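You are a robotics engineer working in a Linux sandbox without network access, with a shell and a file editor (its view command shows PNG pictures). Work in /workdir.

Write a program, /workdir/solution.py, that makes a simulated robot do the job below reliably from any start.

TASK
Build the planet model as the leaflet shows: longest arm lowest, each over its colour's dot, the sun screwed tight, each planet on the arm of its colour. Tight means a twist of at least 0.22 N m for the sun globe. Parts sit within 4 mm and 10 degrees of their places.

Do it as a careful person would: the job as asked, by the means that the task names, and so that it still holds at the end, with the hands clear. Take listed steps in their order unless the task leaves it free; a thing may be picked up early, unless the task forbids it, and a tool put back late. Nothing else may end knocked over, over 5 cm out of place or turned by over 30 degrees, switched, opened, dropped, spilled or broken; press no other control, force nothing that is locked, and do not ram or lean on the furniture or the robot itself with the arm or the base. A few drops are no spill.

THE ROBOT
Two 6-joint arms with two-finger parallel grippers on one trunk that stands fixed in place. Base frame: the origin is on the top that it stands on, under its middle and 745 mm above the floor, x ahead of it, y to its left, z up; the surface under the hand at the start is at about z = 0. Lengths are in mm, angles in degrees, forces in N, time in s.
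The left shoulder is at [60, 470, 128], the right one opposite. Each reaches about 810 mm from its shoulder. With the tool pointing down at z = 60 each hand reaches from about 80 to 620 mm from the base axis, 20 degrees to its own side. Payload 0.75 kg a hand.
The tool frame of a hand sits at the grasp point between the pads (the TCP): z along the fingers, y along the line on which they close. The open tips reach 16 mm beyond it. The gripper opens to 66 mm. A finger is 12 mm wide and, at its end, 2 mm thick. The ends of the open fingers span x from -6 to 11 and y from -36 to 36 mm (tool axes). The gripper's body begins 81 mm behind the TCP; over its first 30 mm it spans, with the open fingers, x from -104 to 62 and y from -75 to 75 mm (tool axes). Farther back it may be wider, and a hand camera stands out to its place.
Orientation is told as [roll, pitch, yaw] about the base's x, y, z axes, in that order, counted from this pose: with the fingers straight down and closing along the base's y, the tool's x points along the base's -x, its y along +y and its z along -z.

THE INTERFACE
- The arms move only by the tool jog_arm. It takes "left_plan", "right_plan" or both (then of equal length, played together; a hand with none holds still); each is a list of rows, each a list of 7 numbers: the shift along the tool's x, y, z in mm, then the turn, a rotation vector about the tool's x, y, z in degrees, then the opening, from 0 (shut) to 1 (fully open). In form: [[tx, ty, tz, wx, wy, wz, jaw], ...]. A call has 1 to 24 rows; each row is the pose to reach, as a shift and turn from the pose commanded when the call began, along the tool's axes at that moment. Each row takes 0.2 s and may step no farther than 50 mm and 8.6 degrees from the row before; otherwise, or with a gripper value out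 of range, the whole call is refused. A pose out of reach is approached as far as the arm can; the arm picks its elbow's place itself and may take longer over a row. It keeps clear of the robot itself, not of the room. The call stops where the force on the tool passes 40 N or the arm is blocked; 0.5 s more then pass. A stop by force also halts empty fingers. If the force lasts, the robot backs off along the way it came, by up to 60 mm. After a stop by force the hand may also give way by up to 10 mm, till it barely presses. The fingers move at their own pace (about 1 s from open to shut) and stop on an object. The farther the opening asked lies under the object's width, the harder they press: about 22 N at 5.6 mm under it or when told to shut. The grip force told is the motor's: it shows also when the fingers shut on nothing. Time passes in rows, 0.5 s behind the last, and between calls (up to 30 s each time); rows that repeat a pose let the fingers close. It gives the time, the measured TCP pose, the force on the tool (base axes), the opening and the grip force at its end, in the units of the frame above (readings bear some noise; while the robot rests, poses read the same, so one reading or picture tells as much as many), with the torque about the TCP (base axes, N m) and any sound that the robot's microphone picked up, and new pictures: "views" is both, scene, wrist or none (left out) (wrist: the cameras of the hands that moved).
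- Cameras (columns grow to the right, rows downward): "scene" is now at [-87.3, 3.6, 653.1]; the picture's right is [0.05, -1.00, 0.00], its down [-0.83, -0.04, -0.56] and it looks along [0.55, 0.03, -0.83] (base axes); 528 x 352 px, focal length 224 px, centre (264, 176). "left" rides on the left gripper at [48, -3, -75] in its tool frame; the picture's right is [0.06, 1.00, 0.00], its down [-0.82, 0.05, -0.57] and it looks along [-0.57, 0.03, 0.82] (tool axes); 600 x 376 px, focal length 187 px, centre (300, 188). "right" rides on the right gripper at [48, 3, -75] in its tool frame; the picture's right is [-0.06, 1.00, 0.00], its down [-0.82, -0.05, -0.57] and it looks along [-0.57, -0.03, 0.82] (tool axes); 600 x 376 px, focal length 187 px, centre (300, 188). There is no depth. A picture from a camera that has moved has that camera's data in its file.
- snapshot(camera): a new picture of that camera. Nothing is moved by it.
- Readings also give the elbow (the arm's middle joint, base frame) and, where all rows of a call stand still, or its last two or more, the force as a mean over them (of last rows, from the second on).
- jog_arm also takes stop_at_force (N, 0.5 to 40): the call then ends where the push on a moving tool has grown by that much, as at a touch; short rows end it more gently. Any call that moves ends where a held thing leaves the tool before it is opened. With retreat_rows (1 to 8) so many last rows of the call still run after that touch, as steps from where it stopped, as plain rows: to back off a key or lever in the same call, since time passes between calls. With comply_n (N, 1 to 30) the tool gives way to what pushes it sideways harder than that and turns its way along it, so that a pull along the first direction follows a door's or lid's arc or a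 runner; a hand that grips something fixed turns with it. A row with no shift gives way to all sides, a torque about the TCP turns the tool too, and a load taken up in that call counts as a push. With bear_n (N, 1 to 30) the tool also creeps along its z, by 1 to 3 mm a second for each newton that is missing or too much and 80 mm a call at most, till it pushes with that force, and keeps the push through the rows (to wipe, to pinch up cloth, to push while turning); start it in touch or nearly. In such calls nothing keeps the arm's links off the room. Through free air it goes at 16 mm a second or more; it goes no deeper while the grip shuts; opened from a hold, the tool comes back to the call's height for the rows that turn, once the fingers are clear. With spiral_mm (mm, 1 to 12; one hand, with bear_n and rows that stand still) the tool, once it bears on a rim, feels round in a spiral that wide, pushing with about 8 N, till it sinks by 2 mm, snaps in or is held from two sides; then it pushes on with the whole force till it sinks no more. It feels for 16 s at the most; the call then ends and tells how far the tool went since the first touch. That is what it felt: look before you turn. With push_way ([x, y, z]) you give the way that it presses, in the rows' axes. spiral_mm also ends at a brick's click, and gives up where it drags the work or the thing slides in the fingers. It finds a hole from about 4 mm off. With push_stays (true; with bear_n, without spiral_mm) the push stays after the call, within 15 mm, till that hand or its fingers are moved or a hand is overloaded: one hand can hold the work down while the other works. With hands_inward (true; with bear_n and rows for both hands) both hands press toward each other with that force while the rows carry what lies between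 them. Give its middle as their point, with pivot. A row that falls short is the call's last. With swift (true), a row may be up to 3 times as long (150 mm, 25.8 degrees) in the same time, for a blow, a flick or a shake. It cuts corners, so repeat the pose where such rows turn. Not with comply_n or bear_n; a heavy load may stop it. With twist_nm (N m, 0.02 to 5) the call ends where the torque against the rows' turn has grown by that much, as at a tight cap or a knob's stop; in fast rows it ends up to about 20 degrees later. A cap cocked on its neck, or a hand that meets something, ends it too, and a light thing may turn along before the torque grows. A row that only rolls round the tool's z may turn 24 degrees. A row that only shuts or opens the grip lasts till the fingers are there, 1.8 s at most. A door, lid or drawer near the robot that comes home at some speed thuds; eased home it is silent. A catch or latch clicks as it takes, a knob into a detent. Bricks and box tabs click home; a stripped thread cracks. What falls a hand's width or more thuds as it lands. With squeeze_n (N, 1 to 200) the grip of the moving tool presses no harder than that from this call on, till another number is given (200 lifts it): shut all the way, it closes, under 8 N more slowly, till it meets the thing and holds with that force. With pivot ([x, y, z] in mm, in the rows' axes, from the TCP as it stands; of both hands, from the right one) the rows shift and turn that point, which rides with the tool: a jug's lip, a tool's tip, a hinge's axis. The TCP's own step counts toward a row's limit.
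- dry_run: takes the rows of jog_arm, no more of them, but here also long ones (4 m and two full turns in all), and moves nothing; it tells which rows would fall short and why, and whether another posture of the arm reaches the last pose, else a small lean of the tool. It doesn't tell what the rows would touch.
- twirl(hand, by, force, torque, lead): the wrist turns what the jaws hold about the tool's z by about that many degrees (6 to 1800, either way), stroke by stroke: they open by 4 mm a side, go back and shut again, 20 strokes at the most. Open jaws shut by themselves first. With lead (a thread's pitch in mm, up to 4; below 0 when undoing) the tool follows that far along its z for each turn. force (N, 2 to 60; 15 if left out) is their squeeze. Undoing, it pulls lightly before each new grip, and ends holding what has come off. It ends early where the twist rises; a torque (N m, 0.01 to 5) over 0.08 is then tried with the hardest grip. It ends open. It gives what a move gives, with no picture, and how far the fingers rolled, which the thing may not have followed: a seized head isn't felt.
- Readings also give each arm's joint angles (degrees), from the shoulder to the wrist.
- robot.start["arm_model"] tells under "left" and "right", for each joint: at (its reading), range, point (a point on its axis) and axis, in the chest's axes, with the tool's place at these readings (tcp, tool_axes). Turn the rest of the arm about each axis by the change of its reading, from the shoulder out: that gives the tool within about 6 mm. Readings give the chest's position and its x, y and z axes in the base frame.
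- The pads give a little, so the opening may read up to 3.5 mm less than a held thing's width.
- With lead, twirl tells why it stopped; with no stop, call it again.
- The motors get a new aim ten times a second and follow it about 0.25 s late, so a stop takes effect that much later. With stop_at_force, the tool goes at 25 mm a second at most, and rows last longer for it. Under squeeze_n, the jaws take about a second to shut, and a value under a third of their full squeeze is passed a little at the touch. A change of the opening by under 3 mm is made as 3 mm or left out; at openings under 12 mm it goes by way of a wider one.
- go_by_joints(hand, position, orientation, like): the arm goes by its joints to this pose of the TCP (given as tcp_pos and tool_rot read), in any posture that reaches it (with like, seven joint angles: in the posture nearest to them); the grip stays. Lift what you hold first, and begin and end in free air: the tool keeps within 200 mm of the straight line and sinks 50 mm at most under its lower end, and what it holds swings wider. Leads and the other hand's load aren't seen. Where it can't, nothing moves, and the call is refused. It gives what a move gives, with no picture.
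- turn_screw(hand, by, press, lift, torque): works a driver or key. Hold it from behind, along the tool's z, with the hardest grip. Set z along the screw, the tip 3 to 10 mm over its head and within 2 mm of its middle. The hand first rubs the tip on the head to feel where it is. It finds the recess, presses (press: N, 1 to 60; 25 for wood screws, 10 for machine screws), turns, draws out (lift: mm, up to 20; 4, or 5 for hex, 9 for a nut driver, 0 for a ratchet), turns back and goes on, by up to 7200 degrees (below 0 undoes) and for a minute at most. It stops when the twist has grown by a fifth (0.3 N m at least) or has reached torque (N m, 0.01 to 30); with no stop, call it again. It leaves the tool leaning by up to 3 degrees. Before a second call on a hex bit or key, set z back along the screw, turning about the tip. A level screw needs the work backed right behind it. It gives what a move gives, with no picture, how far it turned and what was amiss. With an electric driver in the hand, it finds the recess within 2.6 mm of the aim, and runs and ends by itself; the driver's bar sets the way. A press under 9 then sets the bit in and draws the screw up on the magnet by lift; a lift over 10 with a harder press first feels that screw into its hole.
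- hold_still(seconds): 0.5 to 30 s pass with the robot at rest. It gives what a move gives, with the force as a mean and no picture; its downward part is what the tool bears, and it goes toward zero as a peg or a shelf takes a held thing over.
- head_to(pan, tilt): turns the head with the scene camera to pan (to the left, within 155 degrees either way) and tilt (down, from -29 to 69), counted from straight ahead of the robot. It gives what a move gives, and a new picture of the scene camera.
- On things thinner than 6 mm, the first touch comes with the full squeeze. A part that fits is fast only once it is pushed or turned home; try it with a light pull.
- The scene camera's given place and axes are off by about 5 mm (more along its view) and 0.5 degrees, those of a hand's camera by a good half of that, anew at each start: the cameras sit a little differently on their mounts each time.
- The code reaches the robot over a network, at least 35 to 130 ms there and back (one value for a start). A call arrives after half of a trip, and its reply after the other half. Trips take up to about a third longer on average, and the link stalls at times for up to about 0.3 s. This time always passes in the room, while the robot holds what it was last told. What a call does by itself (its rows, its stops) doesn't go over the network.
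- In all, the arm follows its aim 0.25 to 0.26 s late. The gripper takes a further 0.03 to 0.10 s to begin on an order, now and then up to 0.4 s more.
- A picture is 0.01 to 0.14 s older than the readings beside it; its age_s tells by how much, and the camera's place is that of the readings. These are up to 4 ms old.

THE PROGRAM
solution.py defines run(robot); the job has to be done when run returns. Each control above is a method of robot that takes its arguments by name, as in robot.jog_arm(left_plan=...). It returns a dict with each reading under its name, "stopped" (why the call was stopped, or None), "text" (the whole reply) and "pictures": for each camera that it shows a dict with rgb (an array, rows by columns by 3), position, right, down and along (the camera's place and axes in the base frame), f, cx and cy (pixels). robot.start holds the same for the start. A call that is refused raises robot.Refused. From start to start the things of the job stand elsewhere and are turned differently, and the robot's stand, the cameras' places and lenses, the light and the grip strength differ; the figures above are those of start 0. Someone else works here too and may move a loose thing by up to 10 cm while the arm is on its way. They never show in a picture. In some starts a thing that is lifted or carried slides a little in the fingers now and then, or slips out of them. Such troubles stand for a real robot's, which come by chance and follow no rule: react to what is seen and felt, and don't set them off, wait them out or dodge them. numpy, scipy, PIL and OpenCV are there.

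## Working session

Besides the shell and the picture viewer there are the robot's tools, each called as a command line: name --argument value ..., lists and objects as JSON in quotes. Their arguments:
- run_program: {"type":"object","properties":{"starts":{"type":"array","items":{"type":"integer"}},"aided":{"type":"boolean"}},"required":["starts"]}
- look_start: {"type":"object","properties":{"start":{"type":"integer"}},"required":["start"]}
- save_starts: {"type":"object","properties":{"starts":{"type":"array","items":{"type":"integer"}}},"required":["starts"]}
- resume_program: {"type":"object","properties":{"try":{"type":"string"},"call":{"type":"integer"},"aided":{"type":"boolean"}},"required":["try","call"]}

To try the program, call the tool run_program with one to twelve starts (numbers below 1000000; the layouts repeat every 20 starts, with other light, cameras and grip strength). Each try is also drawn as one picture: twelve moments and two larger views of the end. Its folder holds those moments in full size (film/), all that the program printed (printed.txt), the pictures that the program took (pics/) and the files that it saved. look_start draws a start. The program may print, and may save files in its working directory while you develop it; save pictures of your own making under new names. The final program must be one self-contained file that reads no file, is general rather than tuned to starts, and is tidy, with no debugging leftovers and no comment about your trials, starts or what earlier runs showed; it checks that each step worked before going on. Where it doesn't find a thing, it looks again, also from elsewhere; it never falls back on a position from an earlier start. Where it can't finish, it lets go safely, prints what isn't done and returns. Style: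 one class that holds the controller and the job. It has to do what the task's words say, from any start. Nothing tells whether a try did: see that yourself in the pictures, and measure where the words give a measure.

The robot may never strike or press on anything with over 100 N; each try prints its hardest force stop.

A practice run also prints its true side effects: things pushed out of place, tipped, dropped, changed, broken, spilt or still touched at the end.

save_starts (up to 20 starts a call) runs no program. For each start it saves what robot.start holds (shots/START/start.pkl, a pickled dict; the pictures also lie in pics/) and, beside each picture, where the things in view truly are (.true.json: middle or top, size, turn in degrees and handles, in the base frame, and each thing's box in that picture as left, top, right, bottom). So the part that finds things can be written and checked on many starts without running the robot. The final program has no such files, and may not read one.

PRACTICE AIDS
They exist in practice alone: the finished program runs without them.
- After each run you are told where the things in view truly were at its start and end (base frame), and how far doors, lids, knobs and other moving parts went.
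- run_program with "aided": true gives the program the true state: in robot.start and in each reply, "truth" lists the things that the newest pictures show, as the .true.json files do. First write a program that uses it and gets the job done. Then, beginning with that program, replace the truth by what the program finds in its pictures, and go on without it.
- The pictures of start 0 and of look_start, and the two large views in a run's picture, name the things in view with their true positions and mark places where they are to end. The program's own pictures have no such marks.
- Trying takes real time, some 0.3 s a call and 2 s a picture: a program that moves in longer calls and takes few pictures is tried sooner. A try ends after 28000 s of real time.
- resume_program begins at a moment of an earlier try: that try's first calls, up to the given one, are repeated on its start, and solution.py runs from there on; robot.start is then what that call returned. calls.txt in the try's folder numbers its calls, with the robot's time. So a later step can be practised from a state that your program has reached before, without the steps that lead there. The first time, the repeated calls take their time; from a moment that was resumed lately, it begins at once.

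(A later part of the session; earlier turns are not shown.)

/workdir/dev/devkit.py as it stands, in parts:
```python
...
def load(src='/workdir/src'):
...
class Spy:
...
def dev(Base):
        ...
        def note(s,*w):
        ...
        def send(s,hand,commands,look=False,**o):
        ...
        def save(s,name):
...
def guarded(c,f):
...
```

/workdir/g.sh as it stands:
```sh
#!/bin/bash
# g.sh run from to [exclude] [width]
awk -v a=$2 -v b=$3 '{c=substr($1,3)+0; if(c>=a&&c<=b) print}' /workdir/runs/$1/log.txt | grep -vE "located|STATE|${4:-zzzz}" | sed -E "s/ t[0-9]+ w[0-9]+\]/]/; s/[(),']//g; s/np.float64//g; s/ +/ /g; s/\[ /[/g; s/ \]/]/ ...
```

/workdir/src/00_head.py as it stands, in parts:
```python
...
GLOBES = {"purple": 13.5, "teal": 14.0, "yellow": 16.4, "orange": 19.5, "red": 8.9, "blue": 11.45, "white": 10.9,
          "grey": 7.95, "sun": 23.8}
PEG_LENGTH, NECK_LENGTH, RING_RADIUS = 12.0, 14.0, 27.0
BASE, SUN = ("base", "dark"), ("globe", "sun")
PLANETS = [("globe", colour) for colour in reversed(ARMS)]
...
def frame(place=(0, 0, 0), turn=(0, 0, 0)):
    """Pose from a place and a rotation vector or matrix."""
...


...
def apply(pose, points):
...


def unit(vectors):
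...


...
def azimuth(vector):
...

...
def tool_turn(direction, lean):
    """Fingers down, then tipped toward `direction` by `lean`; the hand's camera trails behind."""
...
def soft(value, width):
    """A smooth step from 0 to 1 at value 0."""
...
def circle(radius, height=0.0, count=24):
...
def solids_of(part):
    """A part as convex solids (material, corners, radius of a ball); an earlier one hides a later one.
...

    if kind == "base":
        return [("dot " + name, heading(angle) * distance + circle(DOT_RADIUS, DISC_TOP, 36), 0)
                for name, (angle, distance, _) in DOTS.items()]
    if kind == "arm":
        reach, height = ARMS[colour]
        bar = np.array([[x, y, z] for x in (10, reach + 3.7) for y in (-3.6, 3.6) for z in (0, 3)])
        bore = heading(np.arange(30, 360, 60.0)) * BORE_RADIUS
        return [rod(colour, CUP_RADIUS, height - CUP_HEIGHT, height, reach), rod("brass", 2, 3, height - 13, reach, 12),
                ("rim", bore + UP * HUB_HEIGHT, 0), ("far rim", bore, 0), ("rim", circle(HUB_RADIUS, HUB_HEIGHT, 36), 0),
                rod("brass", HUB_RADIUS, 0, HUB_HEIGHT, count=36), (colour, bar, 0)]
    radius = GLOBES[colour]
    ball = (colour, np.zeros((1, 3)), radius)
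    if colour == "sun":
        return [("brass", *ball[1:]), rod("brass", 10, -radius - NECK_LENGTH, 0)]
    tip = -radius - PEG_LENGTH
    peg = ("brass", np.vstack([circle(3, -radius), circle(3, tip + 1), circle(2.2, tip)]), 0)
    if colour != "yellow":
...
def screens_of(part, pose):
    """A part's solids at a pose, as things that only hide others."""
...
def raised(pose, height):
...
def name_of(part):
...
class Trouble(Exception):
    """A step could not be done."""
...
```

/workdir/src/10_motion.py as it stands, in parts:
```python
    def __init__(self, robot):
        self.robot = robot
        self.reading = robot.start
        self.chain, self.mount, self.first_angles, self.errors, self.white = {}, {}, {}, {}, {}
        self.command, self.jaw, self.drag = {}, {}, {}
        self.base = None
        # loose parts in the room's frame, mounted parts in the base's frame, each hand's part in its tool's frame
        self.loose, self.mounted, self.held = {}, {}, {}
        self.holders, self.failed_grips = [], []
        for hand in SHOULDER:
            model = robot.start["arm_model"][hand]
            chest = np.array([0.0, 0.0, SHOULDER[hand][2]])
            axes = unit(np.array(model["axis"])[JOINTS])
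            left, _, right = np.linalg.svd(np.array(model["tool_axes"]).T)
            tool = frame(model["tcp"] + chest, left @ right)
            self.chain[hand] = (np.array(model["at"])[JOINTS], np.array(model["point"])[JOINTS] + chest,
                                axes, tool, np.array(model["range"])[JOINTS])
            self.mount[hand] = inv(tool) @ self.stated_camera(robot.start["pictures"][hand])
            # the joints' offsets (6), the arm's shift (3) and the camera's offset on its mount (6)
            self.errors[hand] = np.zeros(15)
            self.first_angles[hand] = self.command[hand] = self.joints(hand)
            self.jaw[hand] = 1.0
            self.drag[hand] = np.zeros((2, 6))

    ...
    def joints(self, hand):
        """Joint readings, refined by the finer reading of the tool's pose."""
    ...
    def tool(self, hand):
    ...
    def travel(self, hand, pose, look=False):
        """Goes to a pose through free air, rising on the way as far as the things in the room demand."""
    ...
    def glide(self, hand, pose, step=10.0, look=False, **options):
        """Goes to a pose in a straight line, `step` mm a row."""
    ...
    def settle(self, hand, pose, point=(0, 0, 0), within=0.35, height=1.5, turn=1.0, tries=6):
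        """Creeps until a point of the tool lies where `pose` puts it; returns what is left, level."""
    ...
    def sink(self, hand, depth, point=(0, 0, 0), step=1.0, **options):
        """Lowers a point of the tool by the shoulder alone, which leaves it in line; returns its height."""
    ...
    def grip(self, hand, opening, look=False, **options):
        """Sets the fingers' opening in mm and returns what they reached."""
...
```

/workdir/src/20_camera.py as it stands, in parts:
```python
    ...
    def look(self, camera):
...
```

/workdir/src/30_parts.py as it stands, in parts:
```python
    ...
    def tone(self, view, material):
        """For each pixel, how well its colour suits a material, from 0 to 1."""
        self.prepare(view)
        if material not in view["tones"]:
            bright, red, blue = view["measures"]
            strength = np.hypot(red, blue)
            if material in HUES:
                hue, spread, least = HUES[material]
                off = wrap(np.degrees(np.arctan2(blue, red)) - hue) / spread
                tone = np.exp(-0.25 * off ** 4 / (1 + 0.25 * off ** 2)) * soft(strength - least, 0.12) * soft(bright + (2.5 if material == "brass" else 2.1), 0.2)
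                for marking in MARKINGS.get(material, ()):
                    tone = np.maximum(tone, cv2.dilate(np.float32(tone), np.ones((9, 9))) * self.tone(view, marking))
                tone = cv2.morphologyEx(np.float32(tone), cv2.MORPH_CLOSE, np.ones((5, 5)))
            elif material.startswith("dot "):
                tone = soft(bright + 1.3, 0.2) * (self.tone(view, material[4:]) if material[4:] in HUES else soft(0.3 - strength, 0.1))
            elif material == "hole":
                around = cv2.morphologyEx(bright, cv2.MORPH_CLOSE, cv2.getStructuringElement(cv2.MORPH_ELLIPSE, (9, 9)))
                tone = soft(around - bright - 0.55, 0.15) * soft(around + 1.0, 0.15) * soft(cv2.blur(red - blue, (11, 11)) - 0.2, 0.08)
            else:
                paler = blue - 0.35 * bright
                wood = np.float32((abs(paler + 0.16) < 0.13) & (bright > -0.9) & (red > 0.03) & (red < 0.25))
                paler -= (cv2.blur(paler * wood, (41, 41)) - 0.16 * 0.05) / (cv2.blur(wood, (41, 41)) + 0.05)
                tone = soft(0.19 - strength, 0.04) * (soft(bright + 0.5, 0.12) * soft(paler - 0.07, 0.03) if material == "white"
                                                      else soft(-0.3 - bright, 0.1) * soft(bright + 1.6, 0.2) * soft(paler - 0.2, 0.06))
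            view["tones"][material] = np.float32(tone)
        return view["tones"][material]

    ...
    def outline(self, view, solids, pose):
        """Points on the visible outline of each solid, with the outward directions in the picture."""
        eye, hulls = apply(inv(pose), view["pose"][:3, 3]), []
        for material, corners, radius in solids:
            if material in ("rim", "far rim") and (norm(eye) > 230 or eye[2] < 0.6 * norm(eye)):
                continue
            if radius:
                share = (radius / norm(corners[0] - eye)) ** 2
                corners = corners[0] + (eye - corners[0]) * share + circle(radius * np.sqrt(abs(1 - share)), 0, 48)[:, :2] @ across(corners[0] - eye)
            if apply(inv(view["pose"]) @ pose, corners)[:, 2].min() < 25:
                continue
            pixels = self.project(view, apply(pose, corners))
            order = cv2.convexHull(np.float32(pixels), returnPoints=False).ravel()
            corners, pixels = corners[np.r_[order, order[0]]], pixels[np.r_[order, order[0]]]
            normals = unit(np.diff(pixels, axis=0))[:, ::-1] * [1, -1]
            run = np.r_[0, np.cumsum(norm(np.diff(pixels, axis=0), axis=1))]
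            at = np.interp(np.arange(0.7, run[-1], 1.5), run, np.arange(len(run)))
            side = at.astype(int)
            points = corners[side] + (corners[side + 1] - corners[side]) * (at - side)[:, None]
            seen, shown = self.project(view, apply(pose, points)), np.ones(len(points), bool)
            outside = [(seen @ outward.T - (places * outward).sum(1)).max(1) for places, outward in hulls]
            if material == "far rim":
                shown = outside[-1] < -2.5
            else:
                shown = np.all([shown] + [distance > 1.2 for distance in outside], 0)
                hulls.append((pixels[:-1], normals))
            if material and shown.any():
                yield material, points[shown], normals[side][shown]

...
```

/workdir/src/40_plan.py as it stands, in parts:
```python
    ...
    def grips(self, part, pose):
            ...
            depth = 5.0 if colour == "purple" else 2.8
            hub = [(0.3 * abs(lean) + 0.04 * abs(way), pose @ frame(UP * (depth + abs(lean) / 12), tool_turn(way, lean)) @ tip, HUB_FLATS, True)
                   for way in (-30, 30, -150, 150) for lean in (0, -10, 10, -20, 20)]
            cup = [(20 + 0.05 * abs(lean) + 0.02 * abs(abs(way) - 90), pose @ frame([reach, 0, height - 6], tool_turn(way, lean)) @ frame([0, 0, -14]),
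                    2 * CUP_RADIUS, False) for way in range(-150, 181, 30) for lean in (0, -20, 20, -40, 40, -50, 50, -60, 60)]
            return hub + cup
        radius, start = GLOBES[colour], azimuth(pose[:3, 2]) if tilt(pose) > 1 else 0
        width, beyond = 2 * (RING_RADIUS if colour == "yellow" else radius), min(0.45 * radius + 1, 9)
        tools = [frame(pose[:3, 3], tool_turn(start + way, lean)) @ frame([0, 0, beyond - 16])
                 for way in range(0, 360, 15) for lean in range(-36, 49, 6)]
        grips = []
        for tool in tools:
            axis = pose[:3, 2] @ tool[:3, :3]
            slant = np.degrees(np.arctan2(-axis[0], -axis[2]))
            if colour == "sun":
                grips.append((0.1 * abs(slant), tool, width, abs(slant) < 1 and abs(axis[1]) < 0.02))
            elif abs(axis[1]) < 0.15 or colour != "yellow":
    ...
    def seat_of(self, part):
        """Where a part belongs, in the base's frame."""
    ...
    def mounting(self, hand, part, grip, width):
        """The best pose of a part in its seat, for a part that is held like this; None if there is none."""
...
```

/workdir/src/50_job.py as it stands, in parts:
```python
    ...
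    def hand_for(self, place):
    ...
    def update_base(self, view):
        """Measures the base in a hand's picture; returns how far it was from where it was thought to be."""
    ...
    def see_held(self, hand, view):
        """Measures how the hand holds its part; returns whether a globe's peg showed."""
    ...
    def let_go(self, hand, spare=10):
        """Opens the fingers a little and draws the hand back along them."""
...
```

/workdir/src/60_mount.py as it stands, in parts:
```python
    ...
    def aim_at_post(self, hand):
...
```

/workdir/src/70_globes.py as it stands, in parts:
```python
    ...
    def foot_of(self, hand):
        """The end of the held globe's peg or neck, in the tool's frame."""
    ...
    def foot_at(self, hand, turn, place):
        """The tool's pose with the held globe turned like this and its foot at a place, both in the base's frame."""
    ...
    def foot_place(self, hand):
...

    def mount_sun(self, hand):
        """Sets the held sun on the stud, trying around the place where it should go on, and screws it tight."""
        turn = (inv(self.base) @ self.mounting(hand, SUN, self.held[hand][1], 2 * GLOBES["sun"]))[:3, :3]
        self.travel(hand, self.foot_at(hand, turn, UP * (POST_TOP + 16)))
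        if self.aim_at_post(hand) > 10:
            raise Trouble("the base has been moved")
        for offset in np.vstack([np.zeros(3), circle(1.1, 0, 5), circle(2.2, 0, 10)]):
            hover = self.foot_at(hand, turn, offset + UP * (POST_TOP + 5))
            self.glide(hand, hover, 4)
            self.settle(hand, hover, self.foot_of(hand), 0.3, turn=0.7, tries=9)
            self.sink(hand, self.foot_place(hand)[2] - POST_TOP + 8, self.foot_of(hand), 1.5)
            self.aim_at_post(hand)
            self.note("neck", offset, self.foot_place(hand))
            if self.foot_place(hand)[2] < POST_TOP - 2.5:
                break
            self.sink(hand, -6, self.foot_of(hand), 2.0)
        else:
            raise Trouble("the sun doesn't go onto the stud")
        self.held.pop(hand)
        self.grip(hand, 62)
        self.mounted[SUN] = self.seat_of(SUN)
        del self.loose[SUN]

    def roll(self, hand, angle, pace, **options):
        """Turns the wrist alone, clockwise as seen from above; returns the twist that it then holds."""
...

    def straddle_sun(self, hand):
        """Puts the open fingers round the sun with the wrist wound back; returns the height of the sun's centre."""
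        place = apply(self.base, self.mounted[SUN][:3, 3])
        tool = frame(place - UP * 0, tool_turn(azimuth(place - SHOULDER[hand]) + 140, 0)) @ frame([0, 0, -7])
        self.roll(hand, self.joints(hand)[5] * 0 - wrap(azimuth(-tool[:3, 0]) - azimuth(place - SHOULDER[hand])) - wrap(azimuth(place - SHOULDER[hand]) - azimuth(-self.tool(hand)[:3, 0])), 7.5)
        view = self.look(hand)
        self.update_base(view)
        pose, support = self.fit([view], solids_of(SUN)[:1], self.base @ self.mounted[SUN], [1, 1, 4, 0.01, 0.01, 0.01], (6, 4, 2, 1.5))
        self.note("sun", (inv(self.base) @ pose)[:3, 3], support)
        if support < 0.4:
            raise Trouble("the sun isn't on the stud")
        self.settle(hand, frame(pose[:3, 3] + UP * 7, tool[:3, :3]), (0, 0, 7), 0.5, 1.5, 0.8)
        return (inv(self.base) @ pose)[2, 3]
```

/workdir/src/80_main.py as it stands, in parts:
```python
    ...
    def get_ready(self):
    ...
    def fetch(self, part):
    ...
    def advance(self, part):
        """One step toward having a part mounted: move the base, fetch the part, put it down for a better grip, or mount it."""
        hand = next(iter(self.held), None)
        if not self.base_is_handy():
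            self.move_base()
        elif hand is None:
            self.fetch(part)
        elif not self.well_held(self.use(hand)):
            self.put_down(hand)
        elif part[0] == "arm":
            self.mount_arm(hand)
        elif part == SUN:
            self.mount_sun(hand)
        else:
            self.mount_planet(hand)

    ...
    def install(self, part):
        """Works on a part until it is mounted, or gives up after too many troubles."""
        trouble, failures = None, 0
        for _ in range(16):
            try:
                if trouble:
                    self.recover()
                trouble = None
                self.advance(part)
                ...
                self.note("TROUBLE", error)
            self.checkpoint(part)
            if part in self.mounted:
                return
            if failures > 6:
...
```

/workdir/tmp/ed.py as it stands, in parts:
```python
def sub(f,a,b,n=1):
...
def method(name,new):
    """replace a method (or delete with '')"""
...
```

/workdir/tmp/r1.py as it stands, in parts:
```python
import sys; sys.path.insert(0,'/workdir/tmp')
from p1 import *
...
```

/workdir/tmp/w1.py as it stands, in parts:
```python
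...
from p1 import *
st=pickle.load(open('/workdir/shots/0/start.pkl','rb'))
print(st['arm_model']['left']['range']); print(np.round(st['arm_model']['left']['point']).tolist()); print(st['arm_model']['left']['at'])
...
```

```bash
cd /workdir && grep -iE "sound|crack|click|thud" runs/02[3-6]_start0/texts.txt | cut -c1-200 | head; python3 - <<'E'
import sys,json,glob,pickle; sys.path.insert(0,'/workdir/tmp')
st=pickle.load(open('/workdir/shots/0/start.pkl','rb'))
for h in('left','right'): print(st['arm_model'][h]['axis'][6],st['arm_model'][h]['tool_axes'][2])
seen={}
for f in glob.glob('/workdir/shots/*/pics/*.true.json'):
    d=json.load(open(f)); d=d if isinstance(d,list) else d.get('things',d)
    for t in d:
        if 'globe' in t['name']: seen.setdefault(t['name'],set()).add(str(t.get('size')))
print(seen)
from ed import *
method('mount_sun','''
    def mount_sun(self, hand):
        """Sets the held sun on the stud, trying around the place where it should go on."""
        turn = (inv(self.base) @ self.mounting(hand, SUN, self.held[hand][1], 2 * GLOBES["sun"]))[:3, :3]
        self.travel(hand, self.foot_at(hand, turn, UP * (POST_TOP + 16)))
        if self.aim_at_post(hand) > 10:
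            raise Trouble("the base has been moved")
        for offset in np.vstack([np.zeros(3), circle(1.1, 0, 5), circle(2.2, 0, 10)]):
            hover = self.foot_at(hand, turn, offset + UP * (POST_TOP + 5))
            self.glide(hand, hover, 4)
            self.settle(hand, hover, self.foot_of(hand), 0.3, turn=0.7, tries=9)
            self.sink(hand, self.foot_place(hand)[2] - POST_TOP + 8, self.foot_of(hand), 1.5)
            self.aim_at_post(hand)
            self.note("neck", offset, self.foot_place(hand))
            if self.foot_place(hand)[2] < POST_TOP - 2.5:
                break
            self.sink(hand, -6, self.foot_of(hand), 2.0)
        else:
            raise Trouble("the sun doesn't go onto the stud")
        self.held.pop(hand)
        self.grip(hand, 64)
        self.mounted[SUN] = self.seat_of(SUN)
        del self.loose[SUN]
''')
method('roll','''
    def roll(self, hand, angle, **options):
        """Turns the wrist alone, clockwise as seen from above; returns the twist that it then holds."""
        steps = np.linspace(0, angle, int(abs(angle) / 7.5) + 2)[1:]
        self.send(hand, [self.command[hand] + np.eye(6)[5] * step for step in steps], **options)
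        return self.reading[hand + "_ft_torque"][2]
''')
method('straddle_sun','''
    def straddle_sun(self, hand):
        """Puts the open fingers round the sun with the wrist wound back; returns how far the sun is above its seat."""
        def wound_back(centre):
            return frame(centre + UP * 7, tool_turn(azimuth(centre - SHOULDER[hand]) + STROKE / 2, 0))

        self.grip(hand, 64, squeeze_n=200)
        if norm(self.tool(hand)[:3, 3] - self.base[:3, 3] - UP * self.mounted[SUN][2, 3]) > 22:
            self.travel(hand, raised(wound_back(apply(self.base, self.mounted[SUN][:3, 3])), 45))
            if self.update_base(self.look(hand)) > 5:
                raise Trouble("the base has been moved")
            self.glide(hand, wound_back(apply(self.base, self.mounted[SUN][:3, 3] + UP * 4)), 6)
        self.roll(hand, -STROKE / 2 - self.joints(hand)[5])
        view = self.look(hand)
        self.update_base(view)
        pose, support = self.fit([view], solids_of(SUN)[:1], self.base @ raised(self.mounted[SUN], 2.5), [1, 1, 4, 0.01, 0.01, 0.01], (7, 4, 2, 1.5))
        self.note("sun", (inv(self.base) @ pose)[:3, 3], support)
        if support < 0.4:
            del self.mounted[SUN]
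            raise Trouble("the sun isn't on the stud")
        self.settle(hand, wound_back(pose[:3, 3]), (0, 0, 7), 0.6, 1.5, 1.0, 4)
        return (inv(self.base) @ pose)[2, 3] - self.mounted[SUN][2, 3]

    def screw_sun(self, hand):
        """Runs the sun down its thread with a light grip that would slip, then tightens it."""
        gap, stiff, idle = np.inf, False, []
        for _ in range(16):
            before, gap = gap, self.straddle_sun(hand)
            if stiff and gap > 2.5:
                self.roll(hand, STROKE)
                self.grip(hand, 0)
                self.roll(hand, -STROKE)
                gap, stiff = np.inf, False
            elif stiff or gap > before - 0.3:
                stiff = False
                if self.tighten(hand, np.clip(np.median(idle or [0.08]), 0.03, 0.15)) and self.straddle_sun(hand) < 2.5:
                    self.tight = True
                    return self.let_go(hand)
            else:
                self.grip(hand, 0, squeeze_n=7)
                try:
                    idle += [self.roll(hand, STROKE / 2, twist_nm=0.1) for _ in range(2)]
                except Trouble:
                    stiff = True
        raise Trouble("the sun doesn't get tight")

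    def tighten(self, hand, idle):
        """Turns the sun in small steps, bearing down so that the base stays; returns whether it reached its twist.

        `idle` is what the wrist's torque reads while the sun runs freely.
        """
        self.grip(hand, 0)
        self.sink(hand, 8, step=2.0)
        twists, turned, loaded = [0.0], 0.0, 0.0
        while turned < STROKE and loaded < 36 and np.mean(twists[-2:]) < TWIST:
            step = np.clip((TWIST - twists[-1]) * 20, 1.5, 7)
            twists.append(self.roll(hand, step) - idle)
            turned, loaded = turned + step, loaded + step * (twists[-1] > 0.12)
        self.note("tighten", idle, turned, np.array(twists))
        self.roll(hand, -1.5)
        self.sink(hand, -0.5)
        return np.mean(twists[-2:]) > TWIST - 0.05

    # ------------------------------------------------------------------ the planets

    def cup_of(self, colour):
        """The middle of a mounted arm's cup, at its rim, in the base's frame."""
        return apply(self.mounted["arm", colour], [ARMS[colour][0], 0, ARMS[colour][1]])

    def aim_at_cup(self, hand):
        """Measures the base, the held planet and its cup in one picture; returns how far the base had moved."""
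        part, view = self.held[hand][0], self.look(hand)
        moved = self.update_base(view)
        if moved < 10:
            shows = self.see_held(hand, view)
            arm = ("arm", part[1])
            seat = self.base @ self.seat_of(arm)
            screens = screens_of(part, inv(seat) @ view["tool"] @ self.held[hand][1])
            pose, support = self.fit([view], screens + solids_of(arm)[:3], seat, [0.5, 0.5, 0.4, 0.2, 0.15, 2], (7, 4, 2, 1.5, 1.2))
            self.note("cup", shows, support, apply(inv(seat) @ pose, [ARMS[part[1]][0], 0, ARMS[part[1]][1]]) - [ARMS[part[1]][0], 0, ARMS[part[1]][1]])
            if support > 0.35:
                self.mounted[arm] = inv(self.base) @ pose
        return moved

    def mount_planet(self, hand):
        """Sets the held planet's peg into the cup of its arm."""
        part = self.held[hand][0]
        turn = (inv(self.base) @ self.mounting(hand, part, self.held[hand][1], self.reading[hand + "_gripper_width"]))[:3, :3]
        self.travel(hand, self.foot_at(hand, turn, self.cup_of(part[1]) + UP * 20))
        if self.aim_at_cup(hand) > 10:
            raise Trouble("the base has been moved")
        ahead = unit(self.tool(hand)[:3, 0] @ self.base[:3, :3] * [-1, -1, 0])
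        for offset in (0, 0, 1, -1, 2, -2, 3, -3):
            self.glide(hand, self.foot_at(hand, turn, self.cup_of(part[1]) + ahead * offset + UP * 6), 4)
            self.aim_at_cup(hand)
            left = self.settle(hand, self.foot_at(hand, turn, self.cup_of(part[1]) + ahead * offset + UP * 4.5), self.foot_of(hand), 0.3, tries=9)
            self.sink(hand, (self.foot_place(hand) - self.cup_of(part[1]))[2] + 5, self.foot_of(hand), 1.5)
            miss = self.foot_place(hand) - self.cup_of(part[1])
            self.note("peg", offset, left, miss @ ahead, miss @ np.cross(UP, ahead), miss[2])
            self.look(hand)
            if miss[2] < -2.2:
                break
            self.sink(hand, -6, self.foot_of(hand), 2.0)
        else:
            raise Trouble(f"{name_of(part)} doesn't go into its cup")
        for _ in range(3):
            rest = (self.foot_place(hand) - self.cup_of(part[1]))[2] + PEG_LENGTH
            self.note("rest", rest, self.reading[hand + "_force"])
            if rest < 1.2:
                break
            self.sink(hand, rest + 1, self.foot_of(hand), 1.5)
        self.let_go(hand)
        self.mounted[part] = self.seat_of(part)
        del self.loose[part]
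        view = self.look(hand)
        pose, support = self.fit([view], solids_of(part)[:3 if part[1] == "yellow" else 1], self.base @ self.mounted[part], [0.7, 0.7, 4, 0.01, 0.01, 0.01], (7, 4, 2, 1.5))
        self.note("mounted", part, (inv(self.base @ self.mounted[part]) @ pose)[:3, 3], support)
''')
sub('00','BASE, SUN =','''# the wrist's stroke in screwing, and the twist (N m) that the sun is tightened to
STROKE, TWIST = 280.0, 0.33
BASE, SUN =''')
sub('00','"sun": 23.8}','"sun": 24.0}')
sub('00','''        return [rod(colour, CUP_RADIUS, height - CUP_HEIGHT, height, reach), rod("brass", 2, 3, height - 13, reach, 12),
''','''        return [("hole in " + colour, circle(3.2, height) + [reach, 0, 0], 0),
                rod(colour, CUP_RADIUS, height - CUP_HEIGHT, height, reach), rod("brass", 2, 3, height - 13, reach, 12),
''')
sub(30,'''            if material in ("rim", "far rim") and (norm(eye) > 230 or eye[2] < 0.6 * norm(eye)):
                continue
''','''            inner = material in ("rim", "far rim") or str(material).startswith("hole in")
            if inner and (norm(eye - corners[0]) > 230 or (eye - corners[0])[2] < 0.5 * norm(eye - corners[0])):
                continue
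''')
sub(30,'''            elif material == "hole":''','''            elif material.startswith("hole in "):
                tone = soft(cv2.dilate(bright, np.ones((7, 7))) - bright - 0.5, 0.2)
            elif material == "hole":''')
sub(10,"        self.holders, self.failed_grips = [], []\n","        self.holders, self.failed_grips, self.tight = [], [], False\n")
sub(80,'''        elif hand is None:
            self.fetch(part)''','''        elif part == SUN and SUN in self.mounted:
            self.screw_sun(self.use(self.hand_for(self.base[:3, 3] - [0, 10, 0])))
        elif hand is None:
            self.fetch(part)''')
sub(80,"            if part in self.mounted:\n                return","            if part in self.mounted and (part != SUN or self.tight):\n                return")
sub(40,'''        tools = [frame(pose[:3, 3], tool_turn(start + way, lean)) @ frame([0, 0, beyond - 16])''','''        tools = [frame(pose[:3, 3], tool_turn(start + way, lean)) @ frame([-PAD_MIDDLE * (part != SUN), 0, beyond - 16])''')
E
cat > solution.py <<'E'
import sys; sys.path.insert(0,'/workdir/dev')
import devkit; ns,_=devkit.load(); globals().update(ns)
def run(robot):
    c=devkit.dev(PlanetModelBuilder)(robot)
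    def job():
        if not c.loose and not c.mounted: c.get_ready(); c.save('ready')
        if not hasattr(c,'tight'): c.tight=False; c.drag={k:np.zeros((2,6)) for k in SHOULDER}
        for part in PARTS:
            if part not in c.mounted or part==SUN and not c.tight: c.install(part)
    devkit.guarded(c,job)
E
cp solution.py tmp/sol_main.py
```

```text
[0.0364, 0.0126, 0.9993] [-0.0356, -0.0126, -0.9993]
[-0.0097, -0.0028, -0.9999] [-0.0089, -0.0028, -1.0]
{'neptune globe': {'[27.0, 25.0, 39.0]'}, 'uranus globe': {'[28.0, 26.0, 40.0]'}, 'saturn globe': {'[54.0, 54.0, 45.0]'}, 'jupiter globe': {'[39.0, 37.0, 51.0]'}, 'mars globe': {'[18.0, 17.0, 30.0]'}, 'earth globe': {'[23.0, 22.0, 35.0]'}, 'venus globe': {'[22.0, 21.0, 34.0]'}}
```

resume_program --try "020_start0" --call 456 --aided true

```text
start 0: the program ran to its end; ended at 1131 s after 140 calls; force stops 0; side effects: none; picture: runs/027_start0/film.png
truly, at the start (base frame, mm): planet model base middle [354.0, 97.0, 60.0], turned -38.0 degrees; purple planet arm middle [302.0, 352.0, 55.0], turned 1.0 degrees; neptune globe middle [364.0, -173.0, 27.0], turned 107.0 degrees; teal planet arm middle [292.0, 468.0, 50.0], turned 1.0 degrees; uranus globe middle [183.0, -440.0, 10.0], turned -36.0 degrees; yellow planet arm middle [286.0, 294.0, 44.0], turned 1.0 degrees; saturn globe middle [340.0, -265.0, 33.0], turned 180.0 degrees; orange planet arm middle [277.0, 410.0, 39.0], turned 1.0 degrees; jupiter globe middle [422.0, -147.0, 34.0], turned 142.0 degrees; red planet arm middle [443.0, 412.0, 33.0], turned -179.0 degrees; mars globe middle [255.0, -298.0, 23.0], turned -67.0 degrees; blue planet arm middle [451.0, 296.0, 28.0], turned -179.0 degrees; earth globe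 middle [340.0, -345.0, 27.0], turned 180.0 degrees; white planet arm middle [455.0, 470.0, 22.0], turned -179.0 degrees; venus globe middle [191.0, -185.0, 25.0], turned 175.0 degrees; grey planet arm middle [463.0, 354.0, 17.0], turned -179.0 degrees
truly, at the end (base frame, mm): planet model base middle [237.0, -2.0, 60.0], turned -76.0 degrees; purple planet arm middle [256.0, -74.0, 65.0], turned -75.0 degrees; neptune globe middle [364.0, -173.0, 27.0], turned 107.0 degrees; teal planet arm middle [220.0, 63.0, 71.0], turned 104.0 degrees; uranus globe middle [183.0, -440.0, 10.0], turned -36.0 degrees; yellow planet arm middle [279.0, 39.0, 76.0], turned 44.0 degrees; saturn globe middle [340.0, -265.0, 33.0], turned 180.0 degrees; orange planet arm middle [200.0, -38.0, 82.0], turned -136.0 degrees; jupiter globe middle [422.0, -147.0, 34.0], turned 142.0 degrees; red planet arm middle [278.0, -14.0, 87.0], turned -16.0 degrees; mars globe middle [255.0, -298.0, 23.0], turned -67.0 degrees; blue planet arm middle [202.0, 8.0, 92.0], turned 164.0 degrees; earth globe middle [340.0, -345.0, 27.0], turned 180.0 degrees; white planet arm middle [244.0, -31.0, 98.0], turned -75.0 degrees; venus globe middle [191.0, -185.0, 25.0], turned 175.0 degrees; grey planet arm middle [231.0, 20.0, 103.0], turned 104.0 degrees
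resumed (np.float64(0.10000000000002274), '/workdir/runs/020_start0/state_456.pkl')
```

```bash
cd /workdir && ./g.sh 027_start0 456 700 'base|held' | head -150; tail -20 runs/027_start0/tb.txt
```

```text
[c462 v114] peg sun [0. 0. 1.] 0.0 22.54
[c464 v115] pick globe sun [439.36 -346.81 46.54] [439.78 -346.46 46.15] [439.68 -346.52 46.26] 0.92 0.0
[c470 v115] at grip [-0.57 -0.15 -0.13]
[c471 v115] gripped globe sun 46.2 48.0 22.0
[c476 v117] aim [-2.36 -9.04 179.96] [0.62 -0.35 130.3]
[c488 v118] aim [0.88 -0.2 148.89] [-1.18 1. 129.99]
[c488 v118] neck [0. 0. 0.] [1.22 -0.94 110.9]
[c492 v119] sun [-0.88 -0.23 148.95] 0.91
[c500 v120] sun [-0.91 -0.22 147.93] 0.9
[c511 v121] sun [-0.7 -0.15 147.16] 0.9
[c522 v122] sun [-0.91 -0.31 146.1] 0.92
[c529 v123] sun [-0.78 -0.29 144.91] 0.91
[c540 v124] sun [-1.03 -0.2 144.01] 0.9
[c546 v125] sun [-0.76 -0.23 143.81] 0.92
[c554 v125] tighten 0.06 12.6 [0. 0.26 0.29 0.29 0.37 0.34]
[c559 v126] sun [-0.7 -0.17 143.88] 0.9
[c566 v128] peg grey [0.81 0.41 0.42] 6.24 -0.71
[c566 v128] TROUBLE there is no way to take the grey globe
[c571 v130] peg grey [0.81 0.41 0.42] 7.73 -0.43
[c571 v130] TROUBLE there is no way to take the grey globe
[c576 v132] peg grey [0.81 0.41 0.42] 7.72 -0.7
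[c576 v132] TROUBLE there is no way to take the grey globe
[c581 v134] peg grey [0.76 0.47 0.44] 7.71 -0.54
[c581 v134] TROUBLE there is no way to take the grey globe
[c586 v136] peg grey [0.8 0.46 0.38] 7.73 -0.55
[c586 v136] TROUBLE there is no way to take the grey globe
[c591 v138] peg grey [0.81 0.41 0.42] 7.83 -0.94
[c591 v138] TROUBLE there is no way to take the grey globe
[c596 v140] peg grey [0.8 0.46 0.38] 7.84 -0.84
[c596 v140] TROUBLE there is no way to take the grey globe
[c596 v140] END Troublethe grey globe could not be mounted: there is no way to take the grey globe
Traceback (most recent call last):
  File "/workdir/dev/devkit.py", line 56, in guarded
    try: f()
         ~^^
  File "solution.py", line 9, in job
    if part not in c.mounted or part==SUN and not c.tight: c.install(part)
                                                           ~~~~~~~~~^^^^^^
  File "built", line 1790, in install
Trouble: the grey globe could not be mounted: there is no way to take the grey globe
```

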